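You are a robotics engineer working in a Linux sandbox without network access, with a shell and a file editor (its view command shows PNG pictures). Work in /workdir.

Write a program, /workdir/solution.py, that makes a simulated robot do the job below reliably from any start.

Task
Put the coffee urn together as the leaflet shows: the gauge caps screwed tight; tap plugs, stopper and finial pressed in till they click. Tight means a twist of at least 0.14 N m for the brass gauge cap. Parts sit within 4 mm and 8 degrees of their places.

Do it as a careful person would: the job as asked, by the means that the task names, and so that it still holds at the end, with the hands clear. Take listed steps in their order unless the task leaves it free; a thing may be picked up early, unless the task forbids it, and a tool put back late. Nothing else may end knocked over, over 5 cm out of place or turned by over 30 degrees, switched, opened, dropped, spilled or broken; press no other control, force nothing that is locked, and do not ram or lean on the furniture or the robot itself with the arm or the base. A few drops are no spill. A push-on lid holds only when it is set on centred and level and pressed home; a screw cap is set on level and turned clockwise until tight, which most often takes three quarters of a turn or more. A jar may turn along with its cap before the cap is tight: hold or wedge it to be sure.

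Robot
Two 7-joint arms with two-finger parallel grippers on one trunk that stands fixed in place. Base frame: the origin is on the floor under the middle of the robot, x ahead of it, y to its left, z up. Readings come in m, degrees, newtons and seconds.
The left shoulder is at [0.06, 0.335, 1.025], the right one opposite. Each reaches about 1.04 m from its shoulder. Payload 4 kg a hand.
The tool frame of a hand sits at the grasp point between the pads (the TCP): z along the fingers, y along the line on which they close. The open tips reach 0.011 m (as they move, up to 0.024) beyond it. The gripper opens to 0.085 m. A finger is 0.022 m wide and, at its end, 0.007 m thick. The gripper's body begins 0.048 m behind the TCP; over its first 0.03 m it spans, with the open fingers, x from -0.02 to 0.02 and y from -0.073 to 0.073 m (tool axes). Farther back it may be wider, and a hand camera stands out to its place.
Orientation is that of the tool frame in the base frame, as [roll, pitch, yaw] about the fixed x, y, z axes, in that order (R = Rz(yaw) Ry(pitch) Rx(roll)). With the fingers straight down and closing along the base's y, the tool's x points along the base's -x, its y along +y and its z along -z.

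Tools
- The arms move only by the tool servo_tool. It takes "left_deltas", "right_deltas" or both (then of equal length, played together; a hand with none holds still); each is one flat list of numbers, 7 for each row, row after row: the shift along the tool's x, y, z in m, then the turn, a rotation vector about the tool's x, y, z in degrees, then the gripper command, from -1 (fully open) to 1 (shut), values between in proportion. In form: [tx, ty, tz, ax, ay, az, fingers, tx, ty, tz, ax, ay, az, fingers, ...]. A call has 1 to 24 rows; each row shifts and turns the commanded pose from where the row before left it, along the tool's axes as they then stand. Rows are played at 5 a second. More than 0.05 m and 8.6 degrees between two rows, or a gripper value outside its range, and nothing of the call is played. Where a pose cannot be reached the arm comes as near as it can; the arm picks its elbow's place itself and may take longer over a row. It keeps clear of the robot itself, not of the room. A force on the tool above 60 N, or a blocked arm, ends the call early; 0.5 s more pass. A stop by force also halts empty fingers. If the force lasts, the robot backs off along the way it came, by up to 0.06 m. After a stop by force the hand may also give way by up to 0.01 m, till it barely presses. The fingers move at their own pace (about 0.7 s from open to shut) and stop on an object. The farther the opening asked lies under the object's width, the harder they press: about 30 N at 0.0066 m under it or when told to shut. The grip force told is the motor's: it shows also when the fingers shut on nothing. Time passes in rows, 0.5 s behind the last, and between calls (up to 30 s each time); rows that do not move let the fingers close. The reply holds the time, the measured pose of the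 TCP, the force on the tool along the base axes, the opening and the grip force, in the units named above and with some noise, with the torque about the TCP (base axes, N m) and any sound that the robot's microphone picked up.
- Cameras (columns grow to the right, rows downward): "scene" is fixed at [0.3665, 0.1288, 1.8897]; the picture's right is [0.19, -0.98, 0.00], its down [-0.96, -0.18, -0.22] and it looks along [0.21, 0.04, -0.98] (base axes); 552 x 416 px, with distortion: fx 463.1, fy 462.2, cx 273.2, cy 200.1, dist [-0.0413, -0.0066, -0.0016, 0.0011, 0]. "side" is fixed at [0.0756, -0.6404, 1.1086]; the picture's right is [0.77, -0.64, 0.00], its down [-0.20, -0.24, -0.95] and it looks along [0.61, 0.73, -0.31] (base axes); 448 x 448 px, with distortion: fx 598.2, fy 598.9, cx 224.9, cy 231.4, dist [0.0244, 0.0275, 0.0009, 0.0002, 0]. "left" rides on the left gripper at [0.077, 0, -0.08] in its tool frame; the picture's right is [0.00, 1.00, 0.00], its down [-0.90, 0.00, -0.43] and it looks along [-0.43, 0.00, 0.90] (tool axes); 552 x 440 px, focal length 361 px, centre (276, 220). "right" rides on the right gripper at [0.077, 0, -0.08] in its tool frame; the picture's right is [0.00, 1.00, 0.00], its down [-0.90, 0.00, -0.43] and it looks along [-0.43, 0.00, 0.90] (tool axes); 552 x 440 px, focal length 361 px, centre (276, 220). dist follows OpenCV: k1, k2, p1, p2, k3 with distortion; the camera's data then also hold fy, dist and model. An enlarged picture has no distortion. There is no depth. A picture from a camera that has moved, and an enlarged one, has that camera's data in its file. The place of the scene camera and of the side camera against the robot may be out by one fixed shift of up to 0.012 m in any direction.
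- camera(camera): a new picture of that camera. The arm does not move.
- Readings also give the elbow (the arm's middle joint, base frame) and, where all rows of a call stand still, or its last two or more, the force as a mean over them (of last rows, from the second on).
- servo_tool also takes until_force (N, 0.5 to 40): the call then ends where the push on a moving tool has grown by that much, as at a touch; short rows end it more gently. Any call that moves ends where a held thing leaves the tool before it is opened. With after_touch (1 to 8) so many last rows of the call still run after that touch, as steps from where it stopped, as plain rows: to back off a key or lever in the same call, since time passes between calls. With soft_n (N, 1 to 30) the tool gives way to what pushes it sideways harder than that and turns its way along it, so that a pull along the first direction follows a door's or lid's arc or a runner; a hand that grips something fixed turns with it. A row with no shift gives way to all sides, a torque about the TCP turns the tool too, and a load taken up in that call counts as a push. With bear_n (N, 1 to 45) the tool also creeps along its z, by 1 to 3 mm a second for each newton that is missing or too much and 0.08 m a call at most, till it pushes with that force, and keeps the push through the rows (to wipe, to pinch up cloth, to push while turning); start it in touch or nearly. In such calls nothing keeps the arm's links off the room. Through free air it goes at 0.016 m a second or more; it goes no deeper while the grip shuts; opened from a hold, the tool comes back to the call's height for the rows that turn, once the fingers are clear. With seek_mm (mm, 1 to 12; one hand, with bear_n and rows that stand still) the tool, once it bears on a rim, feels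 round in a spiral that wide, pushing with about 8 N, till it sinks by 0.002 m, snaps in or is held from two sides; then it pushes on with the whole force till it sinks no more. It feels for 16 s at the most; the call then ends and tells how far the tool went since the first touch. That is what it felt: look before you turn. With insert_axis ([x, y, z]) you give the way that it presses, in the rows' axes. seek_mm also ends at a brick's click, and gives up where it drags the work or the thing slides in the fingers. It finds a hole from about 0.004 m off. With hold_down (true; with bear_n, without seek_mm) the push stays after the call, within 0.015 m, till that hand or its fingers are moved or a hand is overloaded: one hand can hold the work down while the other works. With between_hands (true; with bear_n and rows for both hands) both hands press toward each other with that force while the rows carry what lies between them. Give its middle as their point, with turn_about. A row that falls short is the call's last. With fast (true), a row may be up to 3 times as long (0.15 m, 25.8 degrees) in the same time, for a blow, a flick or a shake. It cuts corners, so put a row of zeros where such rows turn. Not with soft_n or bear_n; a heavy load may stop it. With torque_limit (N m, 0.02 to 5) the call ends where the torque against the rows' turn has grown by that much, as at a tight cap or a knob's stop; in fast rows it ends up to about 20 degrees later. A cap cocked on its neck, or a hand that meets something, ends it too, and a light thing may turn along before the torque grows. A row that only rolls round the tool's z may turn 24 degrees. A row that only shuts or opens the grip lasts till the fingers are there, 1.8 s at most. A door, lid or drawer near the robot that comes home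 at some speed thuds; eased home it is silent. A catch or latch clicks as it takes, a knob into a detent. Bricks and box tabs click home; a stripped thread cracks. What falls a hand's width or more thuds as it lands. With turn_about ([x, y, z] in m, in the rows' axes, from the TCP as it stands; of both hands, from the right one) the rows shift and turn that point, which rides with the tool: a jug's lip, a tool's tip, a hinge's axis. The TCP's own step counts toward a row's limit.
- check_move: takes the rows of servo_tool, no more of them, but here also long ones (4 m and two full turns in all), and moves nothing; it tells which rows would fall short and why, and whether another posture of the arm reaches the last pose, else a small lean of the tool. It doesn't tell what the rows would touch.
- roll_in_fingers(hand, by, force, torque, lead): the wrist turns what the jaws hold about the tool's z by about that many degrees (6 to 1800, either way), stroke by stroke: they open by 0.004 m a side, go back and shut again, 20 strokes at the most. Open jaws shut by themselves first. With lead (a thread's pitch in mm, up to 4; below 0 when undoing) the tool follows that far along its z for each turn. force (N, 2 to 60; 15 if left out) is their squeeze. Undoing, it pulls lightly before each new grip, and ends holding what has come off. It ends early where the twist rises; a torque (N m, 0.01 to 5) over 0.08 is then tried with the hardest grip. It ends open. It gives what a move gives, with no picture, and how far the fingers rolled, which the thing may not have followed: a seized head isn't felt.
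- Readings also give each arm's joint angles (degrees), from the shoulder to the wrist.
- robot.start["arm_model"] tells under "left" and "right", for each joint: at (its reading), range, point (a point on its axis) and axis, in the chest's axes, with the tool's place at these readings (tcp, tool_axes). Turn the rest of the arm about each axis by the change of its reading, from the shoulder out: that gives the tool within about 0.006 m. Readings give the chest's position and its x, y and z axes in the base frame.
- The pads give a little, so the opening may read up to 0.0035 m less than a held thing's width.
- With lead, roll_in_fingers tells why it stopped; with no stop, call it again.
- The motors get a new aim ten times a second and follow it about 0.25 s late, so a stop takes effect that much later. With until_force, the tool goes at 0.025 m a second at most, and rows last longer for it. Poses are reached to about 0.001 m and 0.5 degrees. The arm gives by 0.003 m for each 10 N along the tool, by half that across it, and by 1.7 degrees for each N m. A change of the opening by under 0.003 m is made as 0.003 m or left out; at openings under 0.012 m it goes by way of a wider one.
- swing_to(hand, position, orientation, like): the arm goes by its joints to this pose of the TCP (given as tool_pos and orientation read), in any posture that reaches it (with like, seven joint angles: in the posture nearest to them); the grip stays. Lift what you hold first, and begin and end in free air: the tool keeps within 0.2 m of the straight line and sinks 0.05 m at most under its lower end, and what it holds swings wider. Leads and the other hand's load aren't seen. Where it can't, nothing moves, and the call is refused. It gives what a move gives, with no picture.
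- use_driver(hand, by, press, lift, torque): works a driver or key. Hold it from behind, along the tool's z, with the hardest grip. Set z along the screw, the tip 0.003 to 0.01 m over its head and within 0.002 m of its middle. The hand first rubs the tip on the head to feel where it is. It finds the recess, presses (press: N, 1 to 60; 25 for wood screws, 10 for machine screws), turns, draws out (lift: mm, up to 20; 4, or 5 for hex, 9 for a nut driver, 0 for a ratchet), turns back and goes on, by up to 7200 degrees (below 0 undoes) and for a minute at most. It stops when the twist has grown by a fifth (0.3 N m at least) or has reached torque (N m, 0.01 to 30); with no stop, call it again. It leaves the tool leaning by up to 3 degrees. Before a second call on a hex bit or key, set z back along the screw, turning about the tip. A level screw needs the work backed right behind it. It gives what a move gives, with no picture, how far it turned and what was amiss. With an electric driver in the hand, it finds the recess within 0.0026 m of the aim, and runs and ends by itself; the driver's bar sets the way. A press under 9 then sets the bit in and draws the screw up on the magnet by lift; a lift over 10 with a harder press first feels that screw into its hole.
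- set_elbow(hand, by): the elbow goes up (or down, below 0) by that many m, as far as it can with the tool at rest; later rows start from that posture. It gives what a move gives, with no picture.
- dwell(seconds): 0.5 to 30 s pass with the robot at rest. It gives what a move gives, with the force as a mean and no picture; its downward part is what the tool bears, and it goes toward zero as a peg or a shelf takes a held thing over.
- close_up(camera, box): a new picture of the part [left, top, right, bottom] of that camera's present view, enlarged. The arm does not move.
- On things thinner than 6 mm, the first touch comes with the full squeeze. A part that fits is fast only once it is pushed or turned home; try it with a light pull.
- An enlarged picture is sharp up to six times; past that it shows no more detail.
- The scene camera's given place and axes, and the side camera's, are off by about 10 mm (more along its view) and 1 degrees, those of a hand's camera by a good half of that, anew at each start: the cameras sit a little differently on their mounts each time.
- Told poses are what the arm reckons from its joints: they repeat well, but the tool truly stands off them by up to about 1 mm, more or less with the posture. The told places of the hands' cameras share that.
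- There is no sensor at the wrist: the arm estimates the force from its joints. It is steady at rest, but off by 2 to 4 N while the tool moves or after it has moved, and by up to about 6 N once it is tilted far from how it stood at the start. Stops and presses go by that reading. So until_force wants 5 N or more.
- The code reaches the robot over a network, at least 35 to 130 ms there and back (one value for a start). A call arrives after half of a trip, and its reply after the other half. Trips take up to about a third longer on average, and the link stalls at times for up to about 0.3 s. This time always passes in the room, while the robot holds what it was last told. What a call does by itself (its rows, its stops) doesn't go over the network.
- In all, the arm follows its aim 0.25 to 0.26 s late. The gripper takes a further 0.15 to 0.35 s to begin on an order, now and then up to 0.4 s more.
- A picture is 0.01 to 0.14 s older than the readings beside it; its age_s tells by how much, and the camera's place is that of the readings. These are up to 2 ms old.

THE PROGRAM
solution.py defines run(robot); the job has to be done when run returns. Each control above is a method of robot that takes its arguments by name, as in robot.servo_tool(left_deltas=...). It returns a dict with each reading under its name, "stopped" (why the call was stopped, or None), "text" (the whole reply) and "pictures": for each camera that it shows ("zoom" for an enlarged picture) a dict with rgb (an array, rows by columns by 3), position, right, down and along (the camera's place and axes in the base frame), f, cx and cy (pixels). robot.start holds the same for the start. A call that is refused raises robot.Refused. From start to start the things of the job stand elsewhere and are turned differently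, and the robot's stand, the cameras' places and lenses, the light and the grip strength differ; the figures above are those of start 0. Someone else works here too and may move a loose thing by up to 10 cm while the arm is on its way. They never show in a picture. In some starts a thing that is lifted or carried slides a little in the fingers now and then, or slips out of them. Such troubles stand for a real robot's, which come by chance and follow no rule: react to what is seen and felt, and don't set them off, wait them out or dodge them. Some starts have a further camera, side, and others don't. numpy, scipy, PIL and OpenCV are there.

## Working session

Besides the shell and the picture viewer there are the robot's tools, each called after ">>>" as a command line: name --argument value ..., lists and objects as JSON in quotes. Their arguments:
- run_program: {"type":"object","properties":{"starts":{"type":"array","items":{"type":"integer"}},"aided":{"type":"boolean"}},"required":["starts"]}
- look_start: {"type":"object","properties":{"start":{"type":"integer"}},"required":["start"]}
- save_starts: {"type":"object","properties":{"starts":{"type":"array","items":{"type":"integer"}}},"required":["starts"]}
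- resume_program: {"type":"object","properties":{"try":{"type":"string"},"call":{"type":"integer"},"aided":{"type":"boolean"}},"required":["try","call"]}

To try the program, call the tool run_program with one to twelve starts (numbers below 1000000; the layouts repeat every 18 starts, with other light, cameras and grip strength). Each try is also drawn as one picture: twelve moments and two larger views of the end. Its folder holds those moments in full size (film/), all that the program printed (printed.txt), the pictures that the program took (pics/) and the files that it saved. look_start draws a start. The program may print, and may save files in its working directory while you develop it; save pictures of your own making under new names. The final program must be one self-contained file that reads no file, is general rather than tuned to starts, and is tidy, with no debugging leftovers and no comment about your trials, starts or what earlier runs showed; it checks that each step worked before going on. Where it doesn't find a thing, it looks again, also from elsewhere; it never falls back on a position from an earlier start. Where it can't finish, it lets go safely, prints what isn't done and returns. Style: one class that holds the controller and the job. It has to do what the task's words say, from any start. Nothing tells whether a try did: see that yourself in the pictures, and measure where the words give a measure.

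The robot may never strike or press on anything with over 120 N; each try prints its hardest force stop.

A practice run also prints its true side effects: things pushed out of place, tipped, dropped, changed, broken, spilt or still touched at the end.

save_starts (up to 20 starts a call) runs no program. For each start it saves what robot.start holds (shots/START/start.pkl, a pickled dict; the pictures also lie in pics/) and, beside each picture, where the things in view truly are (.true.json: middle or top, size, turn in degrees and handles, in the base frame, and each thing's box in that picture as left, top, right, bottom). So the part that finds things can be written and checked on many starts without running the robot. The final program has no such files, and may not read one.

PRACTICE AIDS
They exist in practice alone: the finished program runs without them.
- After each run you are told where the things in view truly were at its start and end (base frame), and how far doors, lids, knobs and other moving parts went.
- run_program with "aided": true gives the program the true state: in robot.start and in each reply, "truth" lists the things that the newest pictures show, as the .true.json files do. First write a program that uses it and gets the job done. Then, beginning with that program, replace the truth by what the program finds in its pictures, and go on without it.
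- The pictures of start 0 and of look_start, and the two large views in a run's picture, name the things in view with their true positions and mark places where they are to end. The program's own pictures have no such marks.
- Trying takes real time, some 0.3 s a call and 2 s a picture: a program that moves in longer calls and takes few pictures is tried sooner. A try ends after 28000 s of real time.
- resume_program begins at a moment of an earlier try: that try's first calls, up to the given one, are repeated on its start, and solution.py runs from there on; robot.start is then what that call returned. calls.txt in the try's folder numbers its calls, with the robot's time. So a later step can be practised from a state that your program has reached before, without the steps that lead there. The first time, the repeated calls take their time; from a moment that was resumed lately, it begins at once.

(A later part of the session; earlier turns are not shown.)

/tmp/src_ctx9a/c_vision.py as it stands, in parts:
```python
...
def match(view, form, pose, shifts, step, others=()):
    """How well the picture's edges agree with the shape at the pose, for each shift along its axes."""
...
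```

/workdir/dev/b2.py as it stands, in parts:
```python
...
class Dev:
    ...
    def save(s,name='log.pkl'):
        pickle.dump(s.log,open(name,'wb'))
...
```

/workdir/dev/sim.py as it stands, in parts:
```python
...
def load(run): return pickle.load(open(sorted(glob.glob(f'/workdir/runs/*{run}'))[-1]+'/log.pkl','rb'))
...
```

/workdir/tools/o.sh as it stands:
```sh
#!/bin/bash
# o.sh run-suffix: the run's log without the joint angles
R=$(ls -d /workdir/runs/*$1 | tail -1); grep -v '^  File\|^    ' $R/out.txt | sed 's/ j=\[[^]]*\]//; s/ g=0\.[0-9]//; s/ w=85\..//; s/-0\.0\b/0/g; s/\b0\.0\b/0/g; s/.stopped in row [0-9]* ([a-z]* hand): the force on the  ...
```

View /workdir/v/a.png

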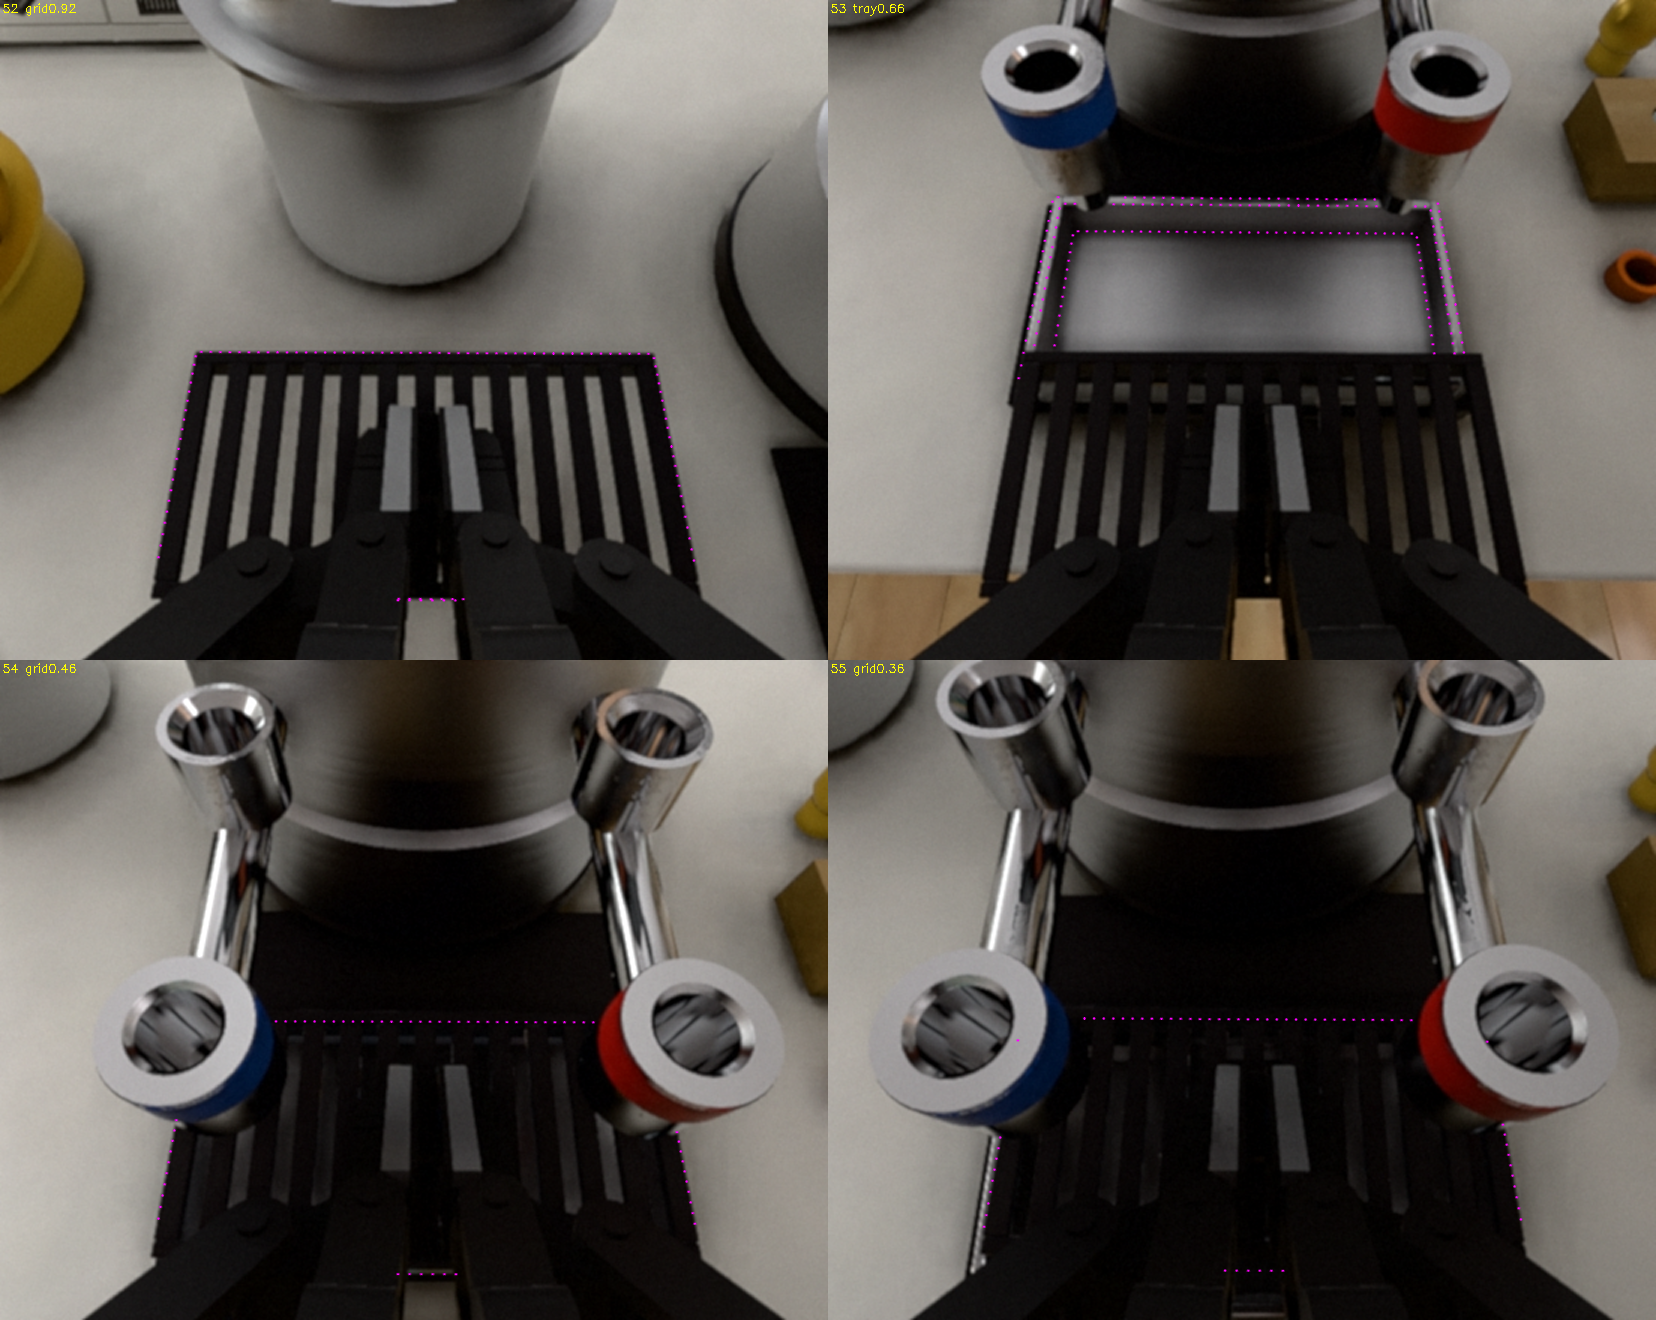

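```bash
cd /workdir; tools/o.sh 051_start119 | grep -A22 'pick grid' | cut -c1-150 | tail -12;  tools/o.sh 053_start124 | grep -A22 'pick grid' | cut -c1-150 | tail -8; python3 - <<'E'
import json,glob,os
for f in sorted(glob.glob('/workdir/runs/052_start125/pics/*.json'))[45:75]:
    j=json.load(open(f)); print(os.path.basename(f),j['position'],j['f'])
E
cat dev/sim.py | head -60
```

```text
   base tray [0.7 0 -0.5] -90.28 0.67
#98 t=166 l [489.9 109.5 785.9] e[-0.3 -0.4 0.3][-0.1 -0.2 0.3] F[1.7 -1.4 2.4] w=5.9 g=27.7 
#99 t=169 l [554.8 110.6 785.6] e[0.6 0.7 -0.3][-0.1 0.2 -0.2] F[3.2 -1.3 0.2] w=5.9 g=27.8  p38
   grip 0.50 | true-est [-1.3 -0.4 -1.8] tilt 0
#101 t=171 l [553.4 109.4 784.1] e[-0.5 -0.6 0.3][-0.1 0 -0.2] F[2.8 -2.4 0.6] w=5.9 g=27.8 
#102 t=172 l [553.9 110.6 771.8] e[0 0.6 0][0 0.1 0.4] F[3.6 -1.8 1.8] w=5.9 g=27.8 
#103 t=173 l [554.2 108.8 764.9] e[0.3 -1.2 2.6][-0.1 -0.1 0.1] F[2.8 -1.2 7.4] w=5.9 g=28.0 
   height 1.06 | true-est [-0.7 0.4 -1.1] tilt 0
#104 t=174 l [554.2 108.3 765.5] e[0 -0.5 0.6][0 0.2 -0.2] F[3.3 -0.7 1.7] w=5.9 g=27.8 
#105 t=175 l [554.2 108.0 765.4]  F[3.5 -1.7 1.0] w=18.1 
#106 t=178 l [490.3 108.3 789.0] e[0.1 0.4 -0.1][-0.1 -0.1 -0.1] F[2.9 -1.0 1.1] w=18.1  p39
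#108 t=181 l [489.3 107.0 1119.2] e[-1.0 -1.3 -0.8][0 0.1 0] F[3.3 -1.3 1.4] w=18.1 
#99 t=177 l [553.1 110.8 783.5] e[-0.6 0.5 0.2][0.1 0.2 0.1] F[0.7 0.6 0.7] w=6.0 g=28.5 
#100 t=178 l [554.0 110.1 771.1] e[0.3 -0.2 -0.2][0.1 -0.2 0.2] F[1.6 0.3 0.7] w=6.0 g=28.5 
#101 t=179 l [553.7 109.5 764.4] e[0 -0.8 2.6][0 -0.3 0.1] F[0.4 0.4 1.5] w=6.0 g=28.7 [STOP]
   height 1.14 | true-est [-0.5 -0.5 -1.1] tilt 0
#102 t=180 l [553.7 109.6 764.4]  F[0.5 0.5 0.9] w=18.0 
#103 t=183 l [489.9 110.1 788.1] e[0.2 0.5 -0.1][0.1 0 0.1] F[1.7 1.5 1.3] w=18.0  p39
#105 t=186 l [489.6 109.7 1119.8] e[-0.3 -0.4 -0.2][-0.1 0 0] F[1.7 0.8 1.0] w=18.0 
#106 t=194 lswing [470.0 409.5 1119.9] e[0 -0.5 -0.1][0.3 0.2 0] F[1.0 -1.2 1.1] w=18.0 
117_zoom.json [0.6165, 0.1121, 1.2201] 836.3
121_right.json [0.6025, 0.0894, 1.131] 361.1
125_right.json [0.4661, 0.1874, 0.8762] 361.1
131_right.json [0.4662, 0.1879, 0.8747] 361.1
134_right.json [0.4675, 0.1893, 0.8471] 361.1
138_right.json [0.5254, 0.1891, 0.8503] 361.1
147_right.json [0.6024, 0.09, 1.1326] 361.1
152_left.json [0.5992, 0.3816, 1.2017] 361.1
156_left.json [0.6158, 0.3099, 0.9051] 361.1
161_left.json [0.6166, 0.311, 0.9059] 361.1
166_left.json [0.4734, 0.1098, 0.8942] 361.1
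169_left.json [0.537, 0.1096, 0.9] 361.1
181_left.json [0.4765, 0.1104, 0.9002] 361.1
187_right.json [0.5977, -0.1622, 1.2108] 361.1
190_right.json [0.6338, -0.1582, 0.9354] 361.1
195_right.json [0.633, -0.1581, 0.935] 361.1
200_right.json [0.5537, 0.15, 1.0093] 361.1
202_right.json [0.5542, 0.1493, 0.9922] 361.1
211_right.json [0.553, 0.1473, 1.0134] 361.1
213_right.json [0.4433, 0.1479, 1.0287] 361.1
216_right.json [0.5954, -0.1625, 1.2108] 361.1
219_right.json [0.6328, -0.2148, 0.9348] 361.1
224_right.json [0.6329, -0.2137, 0.9349] 361.1
228_right.json [0.5516, 0.069, 1.0083] 361.1
230_right.json [0.5526, 0.0692, 0.9919] 361.1
238_right.json [0.5521, 0.068, 1.0086] 361.1
240_right.json [0.4424, 0.0678, 1.024] 361.1
244_right.json [0.5995, -0.1622, 1.2103] 361.1
247_right.json [0.6563, -0.1045, 1.0034] 361.1
252_right.json [0.6547, -0.1047, 1.0039] 361.1
"""Offline replay of the fallen-part search on logged overview pictures."""
import pickle,glob,sys,time
exec(''.join(open(f).read() for f in sorted(glob.glob('/workdir/src/[a-e]_*.py')))+open('/workdir/dev/hooks.py').read())
def load(run): return pickle.load(open(sorted(glob.glob(f'/workdir/runs/*{run}'))[-1]+'/log.pkl','rb'))
def mk(d,rgb=None):
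    v=SimpleNamespace(**{**d,**developed(cv2.imdecode(d['png'],1) if rgb is None else rgb,d['white'])}); v.marks=[]
    v.gripper=gripper_shape(d['width'])[0]; return v
class Sim(UrnBuilder):
    def __init__(s,ds,kind):
        s.ds=[]
        for d in ds:
            if d['f']<400 and d['width']>80 and d['tool'][2,3]>1030 and all(np.linalg.norm(d['tool'][:3,3]-e['tool'][:3,3])>20 for e in s.ds): s.ds.append(d)
        d=s.ds[0]; s.things=[t for t in d['things'] if t.kind!=kind or t.seated]; s.table=d['table']; s.held=None; s.truth=s.ds[-1]['truth']; s.fallen={kind}; s.awkward=[]; s.last_seen={}; s.closes=[]
        s.mounts={d['hand']:d['mount'] for d in s.ds}
    def viewpoints(s,hand): return [d['tool'] for d in s.ds if d['hand']==hand]
    def look_from(s,hand,pose): s.cur=[d for d in s.ds if d['tool'] is pose][0]; s.truth=s.cur['truth']; return mk(s.cur)
    def look(s,hand,box):
        d=s.cur; k=552/(box[2]-box[0]); M=np.array([[k,0,(-box[0]+.5)*k-.5],[0,k,(-box[1]+.5)*k-.5]])
        v=mk({**d,'f':d['f']*k,'centre':(d['centre']-box[:2])*k},cv2.warpAffine(cv2.imdecode(d['png'],1),M,(552,440),flags=cv2.INTER_CUBIC)); s.closes.append(v); return v
def show(views,name='/workdir/v/a.png',c=4,sc=.6):
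    ims=[]
    for v in views:
        im=cv2.resize(v.rgb[...,::-1],None,fx=sc,fy=sc,interpolation=cv2.INTER_AREA)
        for k,p,q,px in v.marks[-1:]:
            for u in px*sc-.5: cv2.circle(im,(int(u[0]*16),int(u[1]*16)),10,(255,0,255),-1,cv2.LINE_AA,4)
            cv2.putText(im,f'{k} {q:.2f}',(2,12),0,.4,(0,255,255))
        ims.append(im)
    ims+=[ims[0]*0]*(-len(ims)%c); cv2.imwrite(name,np.vstack([np.hstack(ims[i:i+c]) for i in range(0,len(ims),c)]))
```

```bash
cd /workdir; cat > dev/gr1.py <<'E'
exec(open('/workdir/dev/sim.py').read())
import os
ims=[cv2.imread('/workdir/runs/052_start125/pics/181_left.png')]
out=[]
for d in sorted(glob.glob('/workdir/runs/0*/log.pkl')):
    if int(d.split('/')[-2][:3])<45: continue
    ds=pickle.load(open(d,'rb'))
    prev=False
    for v in ds:
        g=[t for t in v.get('things',[]) if t.kind=='grid' and t.seated]
        if g and not prev:
            out.append((d.split('/')[-2],v)); 
        prev=bool(g)
pickle.dump(out,open('/tmp/grids.pkl','wb'))
for n,v in out:
    t=[t for t in v['truth'] if t['name']=='black drip grid']; print(n,v['index'],t and (t[0]['centre'],t[0]['tilt']))
for n,v in out[-8:]: ims.append(cv2.imdecode(v['png'],1)[...,::-1])
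cv2.imwrite('/workdir/v/a.png',np.vstack([np.hstack(ims[i:i+3]) for i in (0,3,6)]))
E
python3 dev/gr1.py
```

```text
048_start15 52 ([0.566, 0.109, 0.742], 0)
049_start112 40 ([0.567, 0.11, 0.742], 0)
049_start113 36 ([0.567, 0.111, 0.742], 0)
049_start114 37 ([0.567, 0.112, 0.742], 0)
049_start115 40 ([0.567, 0.11, 0.742], 0)
050_start117 64 ([0.567, 0.109, 0.742], 0)
051_start119 39 ([0.567, 0.108, 0.742], 0)
051_start120 42 ([0.567, 0.109, 0.742], 0)
051_start121 39 ([0.567, 0.108, 0.742], 0)
051_start122 42 ([0.565, 0.109, 0.742], 0)
053_start123 37 ([0.568, 0.109, 0.742], 0)
053_start124 39 ([0.567, 0.109, 0.742], 0)
053_start125 95 ([0.565, 0.111, 0.745], 13)
```

View /workdir/v/a.png

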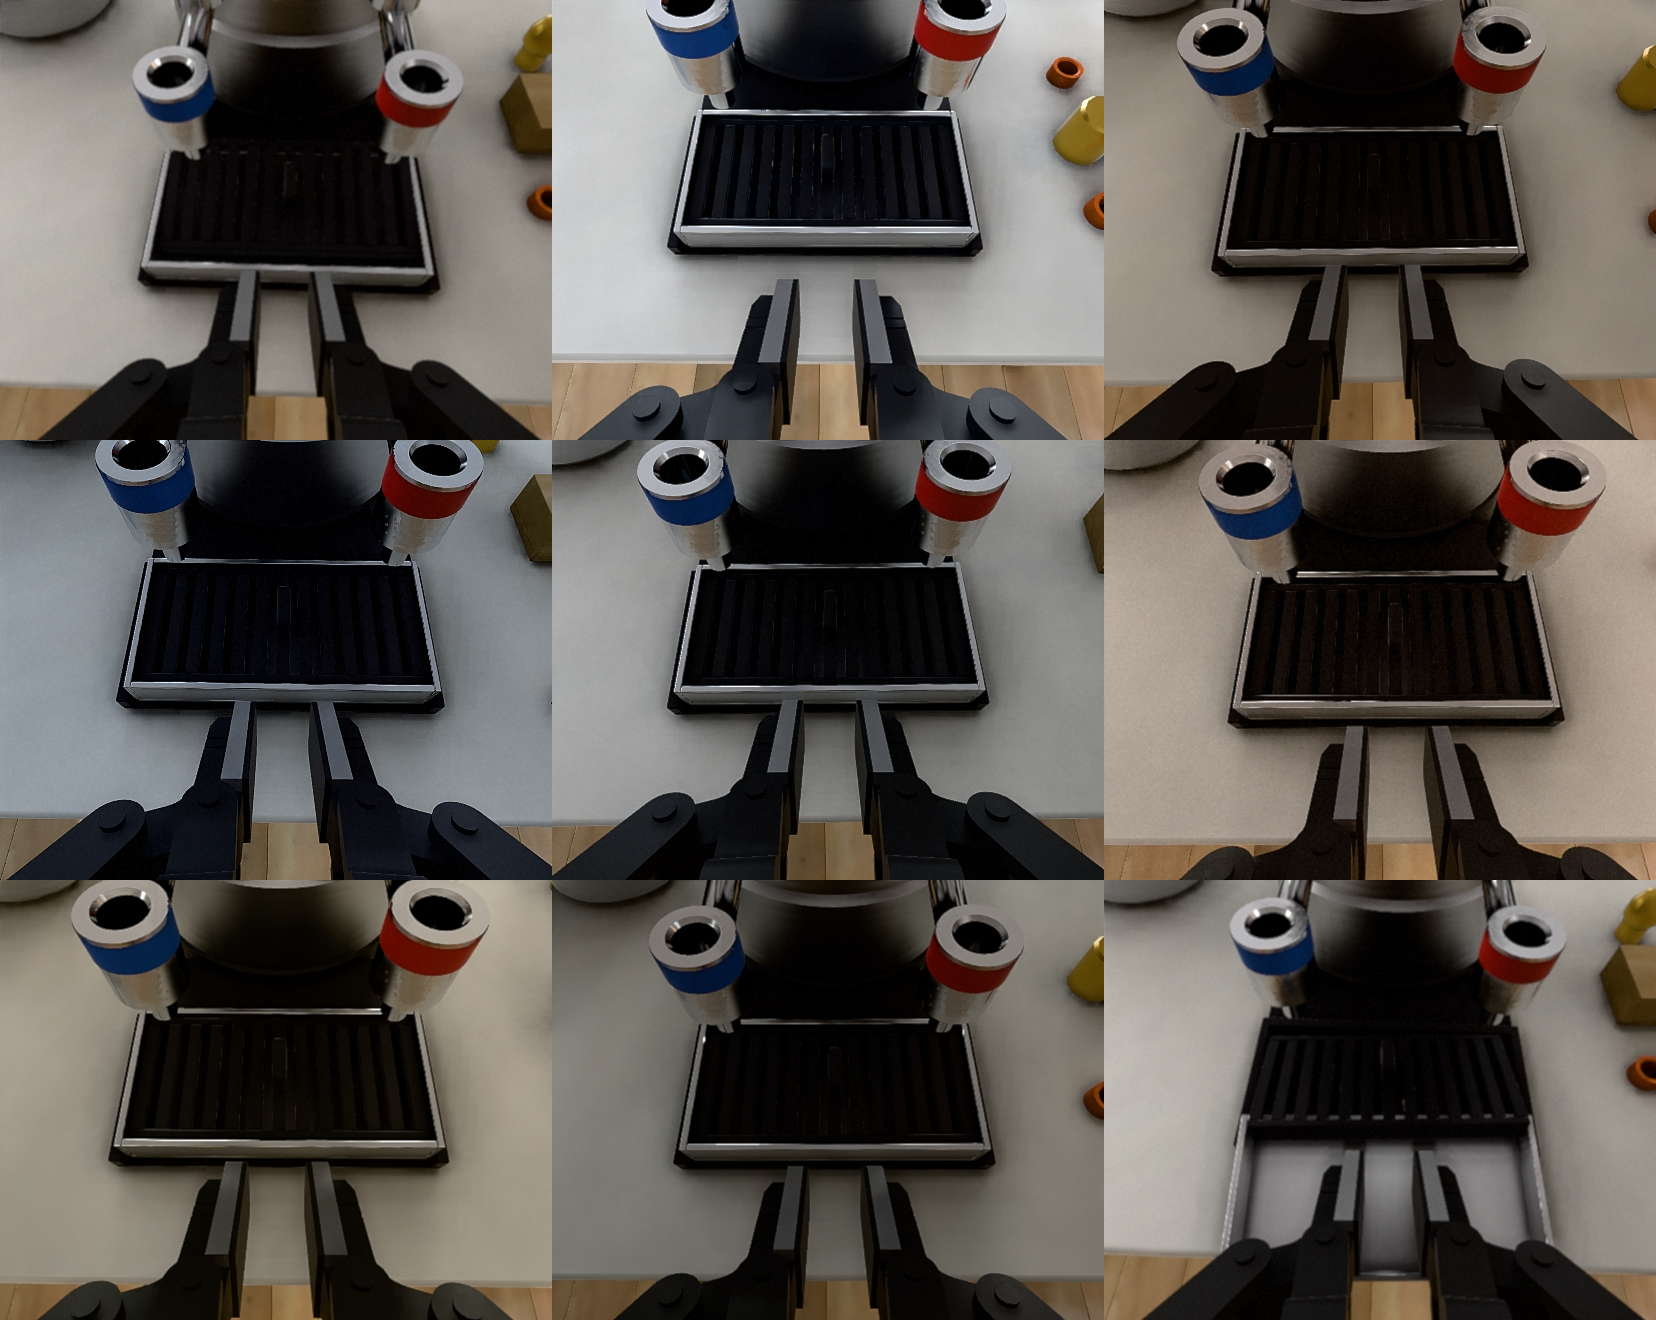

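```bash
cd /workdir; python3 - <<'E'
import re,glob,collections
import numpy as np
S=collections.defaultdict(list)
for d in sorted(glob.glob('/workdir/runs/0[45]*')):
    if int(d.split('/')[-1][:3])<45: continue
    try: L=open(d+'/out.txt').read().split('\n')
    except: continue
    for l in L:
        m=re.match(r'   seated (pot|basket|spreader|lid) \[(.*?)\] ([\d.]+) ([\d.]+) \| true-est \[(.*?)\] tilt (\d+) at \[(.*?)\]',l)
        if m: S[m[1]].append((d[-8:],[float(v) for v in m[2].split()],[float(v) for v in m[7].split()],m[6],m[3],m[4]))
for k,v in S.items():
    print(k,len(v)); print('  true',[ (round(a[2][0]),round(a[2][1])) for a in v]); print('  est ',[ (round(a[1][0]),round(a[1][1])) for a in v]); print('  dz',[round(a[1][2]) for a in v],'q',min(float(a[4]) for a in v),min(float(a[5]) for a in v))
E
python3 - <<'E'
import json,glob,os
fs=sorted(glob.glob('/workdir/runs/052_start123/pics/*.json'))
print(' '.join(f"{os.path.basename(f)[:-5]}:{round(json.load(open(f))['position'][2]*1000)}" for f in fs[55:175]))
E
```

```text
pot 23
  true [(-1, -1), (0, 0), (1, 0), (0, 1), (0, 1), (0, 0), (-1, -1), (0, 1), (-1, -1), (-2, 2), (-1, 0), (-1, -1), (1, 0), (1, 0), (0, 0), (-1, 0), (-1, 0), (1, 1), (1, -1), (1, 0), (0, 0), (0, 0), (1, 1)]
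  est  [(0, -1), (-1, 1), (1, 1), (0, 1), (-1, 0), (0, 0), (0, -1), (0, 0), (-1, -1), (1, -1), (0, 0), (-1, 0), (1, 0), (1, 0), (0, 0), (-1, 1), (0, 0), (0, 1), (0, 0), (0, 0), (0, 0), (1, 0), (0, 2)]
  dz [1, -1, 0, 0, -1, -1, 0, -1, -1, 2, 0, -1, -1, 0, 0, -1, 1, -2, 1, 1, 0, 0, -3] q 0.61 0.61
basket 23
  true [(-1, 0), (1, -1), (1, -1), (0, 0), (0, 2), (0, 0), (-1, -1), (0, 0), (0, 0), (-3, 3), (0, 0), (1, -1), (0, -1), (1, 0), (1, -2), (-1, 0), (0, -3), (1, 0), (1, 0), (2, -1), (0, -1), (1, -1), (1, -2)]
  est  [(0, 0), (0, -1), (1, -1), (0, 0), (-1, 1), (0, 0), (0, -1), (0, 0), (0, 0), (0, 0), (0, 1), (0, 0), (0, 0), (0, 0), (1, -2), (-1, 0), (1, -2), (0, 0), (0, 1), (2, -1), (0, 0), (1, 0), (0, -1)]
  dz [1, -2, 0, 0, -1, -1, 0, 0, 0, 1, 0, -1, 0, 0, 0, -1, 1, -1, 2, 0, 0, -1, -1] q 0.69 0.71
spreader 23
  true [(-2, 0), (1, -1), (0, -1), (0, 0), (0, 1), (0, 0), (-1, -1), (1, 0), (-1, 0), (-5, 2), (0, 0), (1, -1), (0, -1), (0, 1), (1, -2), (-1, -1), (0, -3), (0, 0), (2, -1), (2, -1), (0, -1), (0, -2), (1, -2)]
  est  [(-1, 0), (0, 0), (0, 0), (0, 0), (0, -1), (0, 0), (0, 0), (1, 0), (-1, 0), (-2, 0), (0, 0), (0, 0), (0, 0), (0, 1), (0, 0), (0, -1), (0, 0), (-1, 0), (1, 0), (0, 0), (0, 0), (-1, 0), (0, 0)]
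  dz [2, 0, 0, 1, 0, 0, 1, 2, 0, 1, 0, 1, 0, 0, 0, 0, 1, 0, 0, 0, 0, 1, 0] q 0.4 0.61
lid 23
  true [(-1, -1), (0, -1), (0, -1), (0, -1), (0, 0), (0, -1), (0, 0), (1, 0), (0, 0), (-2, 0), (0, -1), (0, -1), (0, 0), (0, 0), (0, 0), (0, 0), (0, -1), (0, 0), (0, -1), (0, -1), (0, 0), (0, -1), (0, 0)]
  est  [(-1, -1), (0, 0), (-1, 0), (0, 0), (0, 0), (0, 0), (0, 0), (0, 0), (0, 1), (1, -2), (0, 0), (0, 0), (0, 1), (0, 0), (0, 0), (0, 0), (-1, 0), (0, 1), (-1, -1), (0, 0), (0, 0), (0, 0), (0, 0)]
  dz [-1, 0, -2, 0, 0, 0, 0, 0, 0, 1, 0, 0, 0, 0, 0, 0, 0, 0, 0, 0, 0, 0, 0] q 0.51 0.6
169_right:938 175_right:937 178_right:1010 180_right:991 191_right:1011 193_right:1026 199_left:1220 200_zoom:1220 203_left:1229 204_zoom:1230 208_right:996 214_right:995 217_right:1167 219_right:1149 224_right:1149 230_right:1150 237_right:1094 239_right:1109 245_left:1220 248_left:1231 249_zoom:1231 250_zoom:1231 255_right:999 258_right:1207 259_zoom:1207 260_zoom:1207 261_zoom:1207 262_zoom:1207 265_right:1219 266_zoom:1219 269_right:1218 270_zoom:1218 271_zoom:1218 272_zoom:1218 274_zoom:1218 277_right:1207 278_zoom:1207 283_left:1220 286_left:1230 287_zoom:1230 288_zoom:1230 293_right:999 296_right:1218 297_zoom:1218 298_zoom:1218 301_right:1000 305_right:1218 306_zoom:1218 307_zoom:1218 308_zoom:1218 309_zoom:1218 312_right:1208 313_zoom:1208 316_right:1179 317_zoom:1178 318_zoom:1178 319_zoom:1178 320_zoom:1178 323_right:1207 324_zoom:1207 328_right:1217 329_zoom:1218 333_left:1231 334_zoom:1232 335_zoom:1232 339_right:1000 343_right:1178 344_zoom:1178 345_zoom:1178 346_zoom:1178 349_right:1218 350_zoom:1218 353_right:1157 354_zoom:1157 355_zoom:1157 356_zoom:1157 357_zoom:1157 360_right:1219 361_zoom:1219 365_right:1217 366_zoom:1217 370_left:1190 371_zoom:1190 372_zoom:1190 375_left:1170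 376_zoom:1170 379_left:1168 384_right:1158 385_zoom:1158 386_zoom:1158 387_zoom:1158 389_zoom:1158 392_right:1219 393_zoom:1219 396_right:1197 397_zoom:1198 400_right:1002 403_right:1178 404_zoom:1178 405_zoom:1178 406_zoom:1178 407_zoom:1178 410_right:1217 411_zoom:1217 415_right:1218 416_zoom:1218 419_right:1157 420_zoom:1157 421_zoom:1157 422_zoom:1157 423_zoom:1157 426_right:1217 427_zoom:1217 431_left:1191 432_zoom:1191 433_zoom:1191 436_left:1170 437_zoom:1170 441_left:1169 442_zoom:1169
```

```bash
cd /workdir; for r in 051_start119 051_start122 053_start125; do tools/o.sh $r | grep -A30 'pick basket' | cut -c1-150 | sed -n '9,22p'; echo; done; python3 - <<'E'
from PIL import Image,ImageDraw
ns='214_right 217_right 219_right 224_right 230_right 237_right 239_right 245_left 248_left 249_zoom 255_right 258_right 259_zoom 260_zoom 265_right 266_zoom 277_right 278_zoom 293_right 301_right'.split()
W=Image.new('RGB',(386*5,308*4))
for i,n in enumerate(ns):
    im=Image.open(f'runs/052_start123/pics/{n}.png').convert('RGB').resize((386,308)); ImageDraw.Draw(im).text((3,3),n,fill='yellow'); W.paste(im,(386*(i%5),308*(i//5)))
W.save('v/a.png')
E
```

```text
   place 2.55 -30.00
#408 t=769 l [688.4 74.5 1029.4] e[0.1 0 1.1][-0.1 -0.2 0.1] F[1.9 -0.6 -1.3] w=4.3 g=26.0  p116
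   grip 0.71 | true-est [-0.8 -0.8 -0.5] tilt 0
#410 t=771 l [688.4 75.2 1011.1] e[0.1 0.5 -0.2][-0.1 0 -0.3] F[1.0 -0.2 -2.0] w=4.3 g=26.4  p117
   grip 0.71 | true-est [-1.0 -0.3 0.1] tilt 0
#412 t=774 l [687.9 74.6 1009.0] e[-0.4 -0.1 -0.4][0.2 0.2 0.2] F[1.7 0 -1.5] w=4.3 g=26.1 
#413 t=775 l [688.0 74.6 997.3] e[-0.3 -0.1 -0.1][0.2 0.2 0.2] F[1.6 -1.1 -0.7] w=4.3 g=26.3 
#414 t=776 l [688.8 75.0 977.6] e[0.5 0.3 0.2][-0.2 -0.1 -0.2] F[1.1 0.4 -1.8] w=4.3 g=26.5 
#415 t=778 l [688.6 74.0 961.0] e[0.3 -0.7 2.1][-0.2 -0.2 -0.2] F[3.5 -1.4 1.9] w=4.3 g=26.3 
   height 0.60 | true-est [-0.2 -0.1 0.1] tilt 0
#416 t=779 l [687.8 73.4 960.8] e[-0.8 -0.6 -0.2][0 0.1 0] F[1.4 -1.0 -1.3] w=4.3 g=25.8 
#417 t=780 l [689.2 73.1 961.1]  F[1.6 -0.5 -0.4] w=20.8 
#418 t=782 l [688.6 73.7 1003.6] e[-0.6 0.6 0.5][0 0.1 0] F[1.6 -0.3 -1.3] w=20.8  p118
#420 t=784 l [592.5 128.4 1018.3] e[-0.3 0.6 -0.3][-0.1 -0.3 0] F[1.5 -1.2 -1.0] w=20.8  p119

   slid [1.7 -0.7 0.9] 0.59
   place 3.07 -15.00
#561 t=976 l [698.1 68.1 1025.8] e[0.4 0.1 -1.5][0 0.3 0] F[1.0 0.5 -0.5] w=4.8 g=38.3  p166
   grip 0.70 | true-est [-0.4 1.4 0.9] tilt 0
#563 t=979 l [697.1 67.6 1010.3] e[-0.5 -0.4 0.3][0.2 0 -0.1] F[1.4 0.7 0] w=4.8 g=38.1  p167
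   grip 0.70 | true-est [0.3 0.7 0] tilt 1
#565 t=981 l [697.5 68.3 1007.4] e[-0.1 0.3 -0.5][0.2 0.1 0] F[1.5 0.1 1.2] w=4.8 g=38.5 
#566 t=982 l [698.1 68.1 996.2] e[0.5 0.1 0.3][-0.1 -0.3 -0.1] F[1.2 -0.3 1.1] w=4.8 g=37.5 
#567 t=984 l [697.1 67.5 975.6] e[-0.5 -0.5 -0.3][0 0 0] F[1.3 -0.3 2.1] w=4.8 g=38.4 
#568 t=985 l [698.6 67.7 959.8] e[1.0 -0.3 2.4][-0.2 -0.1 0] F[2.7 -0.3 4.9] w=4.8 g=38.4 
   height 0.93 | true-est [-0.3 0.8 0.7] tilt 0
#569 t=986 l [698.1 68.1 959.9] e[-0.5 0.4 0.1][-0.1 0.1 0.1] F[2.0 0.5 1.3] w=4.8 g=37.9 
#570 t=987 l [699.1 67.7 960.0]  F[1.6 1.1 2.3] w=20.7 
#571 t=989 l [699.3 67.5 1002.4] e[0.2 -0.2 0.4][0 0 0] F[1.4 -0.4 -0.4] w=20.7  p168

   place 2.15 -15.00
#630 t=1444 l [695.7 68.4 1029.1] e[-2.7 0.1 0.6][0 -0.1 -0.1] F[1.4 1.1 -2.5] w=4.0 g=32.1  p174
   grip 0.70 | true-est [0.4 -0.5 1.3] tilt 1
#632 t=1447 l [699.1 68.8 1011.5] e[0.6 0.4 0][-0.1 -0.1 -0.1] F[-0.1 0.5 -0.9] w=4.0 g=32.8  p175
   grip 0.72 | true-est [0 -0.5 1.3] tilt 1
#634 t=1448 l [697.8 68.8 1009.2] e[-0.7 0.3 -0.3][-0.1 -0.2 -0.1] F[-0.8 0.4 -1.6] w=4.0 g=32.0 
#635 t=1450 l [699.0 68.5 997.5] e[0.5 0 0][-0.1 0.3 -0.1] F[0.5 1.5 0.5] w=4.0 g=32.1 
#636 t=1451 l [698.5 68.8 977.4] e[0 0.3 -0.1][0.3 -0.1 0.4] F[0.5 0.6 -0.3] w=4.0 g=32.4 
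#637 t=1453 l [699.0 67.7 959.7] e[0.5 -0.8 0.7][0.1 -0.1 -0.1] F[0.9 1.5 0.8] w=4.0 g=33.0 
   height -0.78 | true-est [0.2 -0.5 1.0] tilt 1
#638 t=1454 l [699.0 67.8 959.7]  F[1.2 1.5 0.7] w=20.9 
#639 t=1456 l [698.3 67.7 1002.0] e[-0.7 -0.1 0.3][-0.1 -0.1 -0.1] F[0.4 -1.7 -0.2] w=20.9  p176
#641 t=1458 l [592.0 95.9 1016.5] e[0.1 0.7 -0.5][0.1 0 0.1] F[0.1 0.1 -0.1] w=20.9  p177
   seated basket [0 -1.2 -1.0] 0.74 0.77 | true-est [0.8 -0.1 0.3] tilt 0 at [1.0 -2.0 195.0] z [165.0 226.0] yaw -91.0
```

View /workdir/v/a.png

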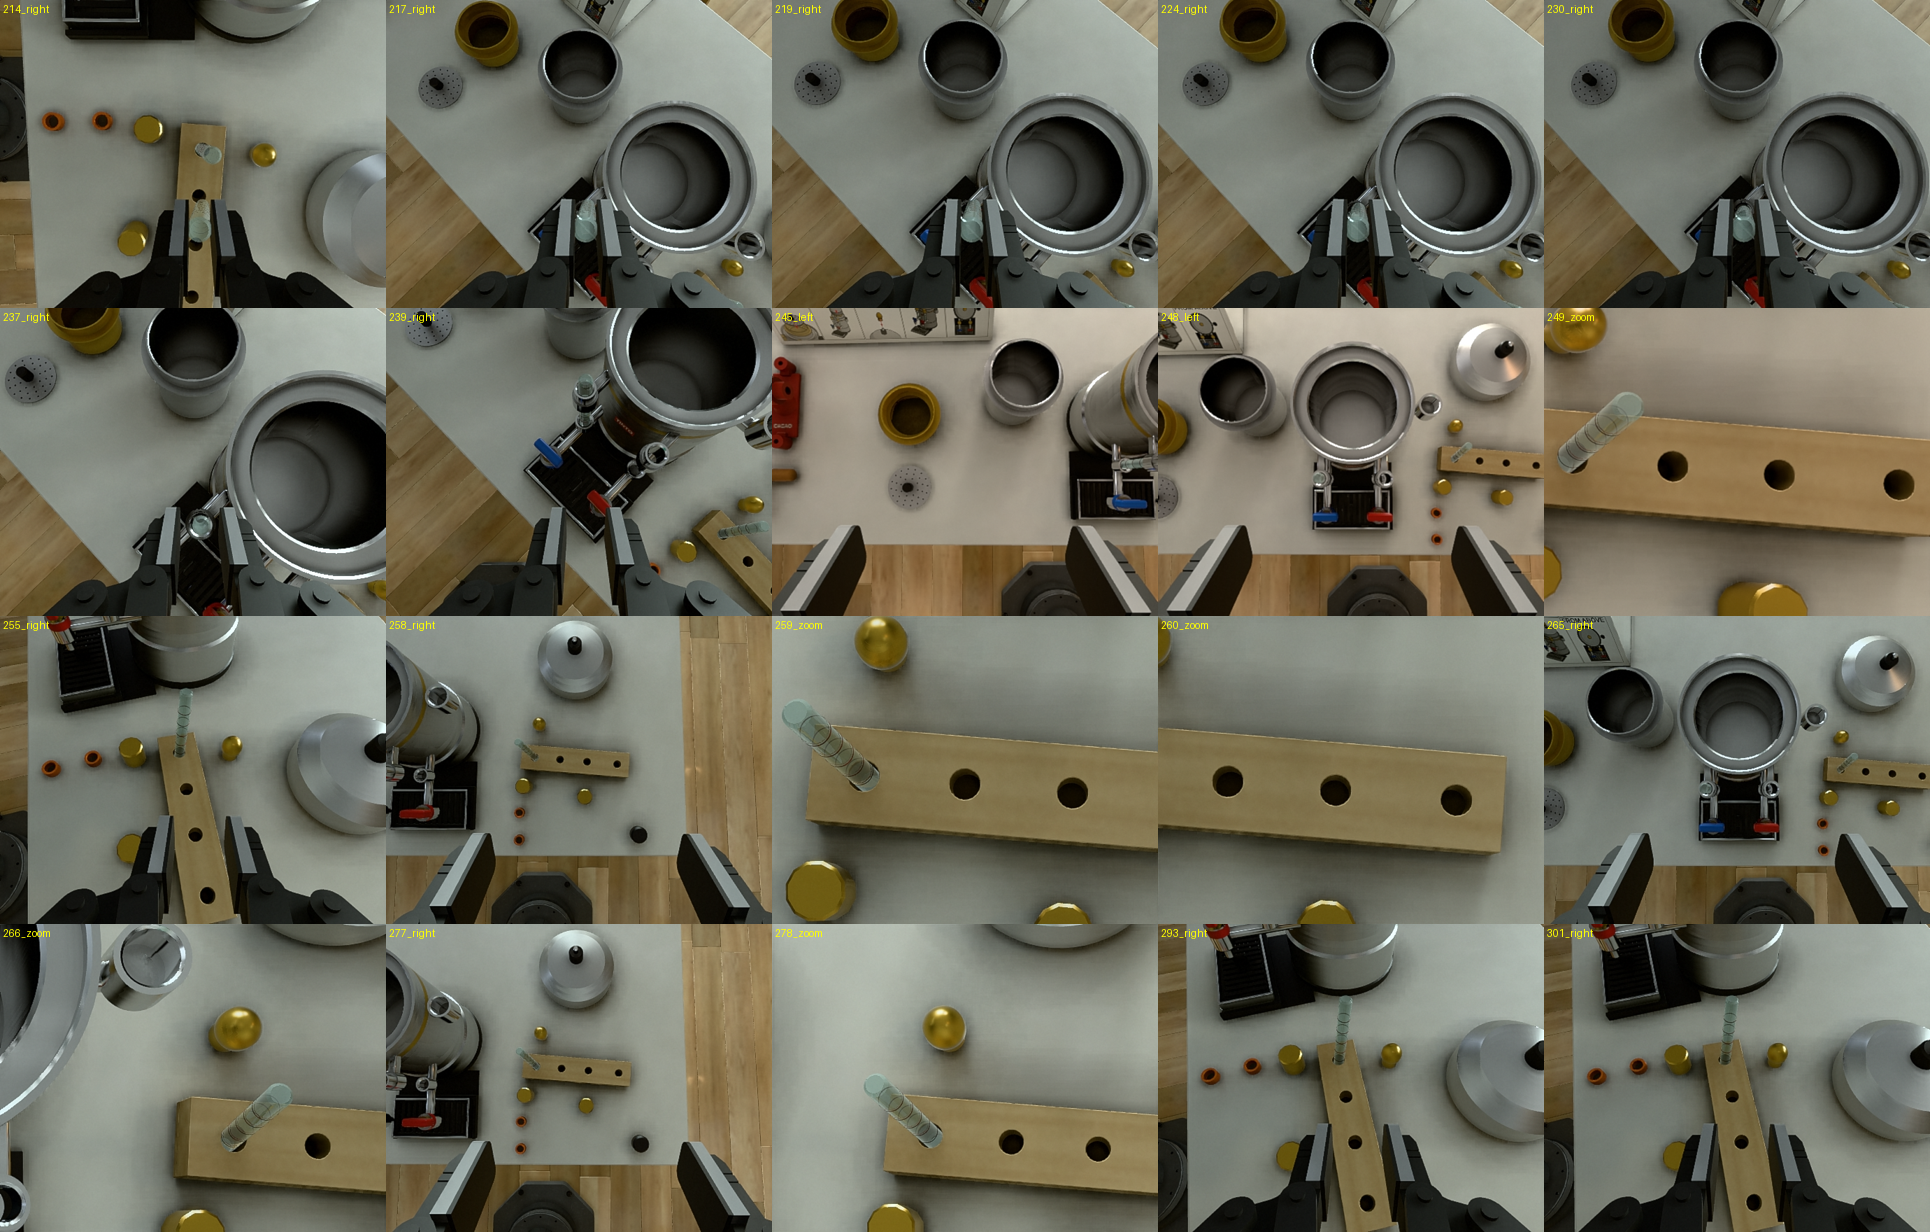

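```bash
cd /workdir; python3 - <<'E'
from PIL import Image,ImageDraw
import json,glob,os
fs=[os.path.basename(f)[:-5] for f in sorted(glob.glob('/workdir/runs/052_start123/pics/*.json'))]
i=fs.index('214_right')
ns=[f for f in fs[i-22:i+1]]+['255_right']
W=Image.new('RGB',(322*6,257*4))
for i,n in enumerate(ns):
    im=Image.open(f'runs/052_start123/pics/{n}.png').convert('RGB').resize((322,257)); ImageDraw.Draw(im).text((3,3),n+' '+str(json.load(open(f'runs/052_start123/pics/{n}.json'))['position']),fill='yellow'); W.paste(im,(322*(i%6),257*(i//6)))
W.save('v/a.png')
E
```

```text
(no output)
```

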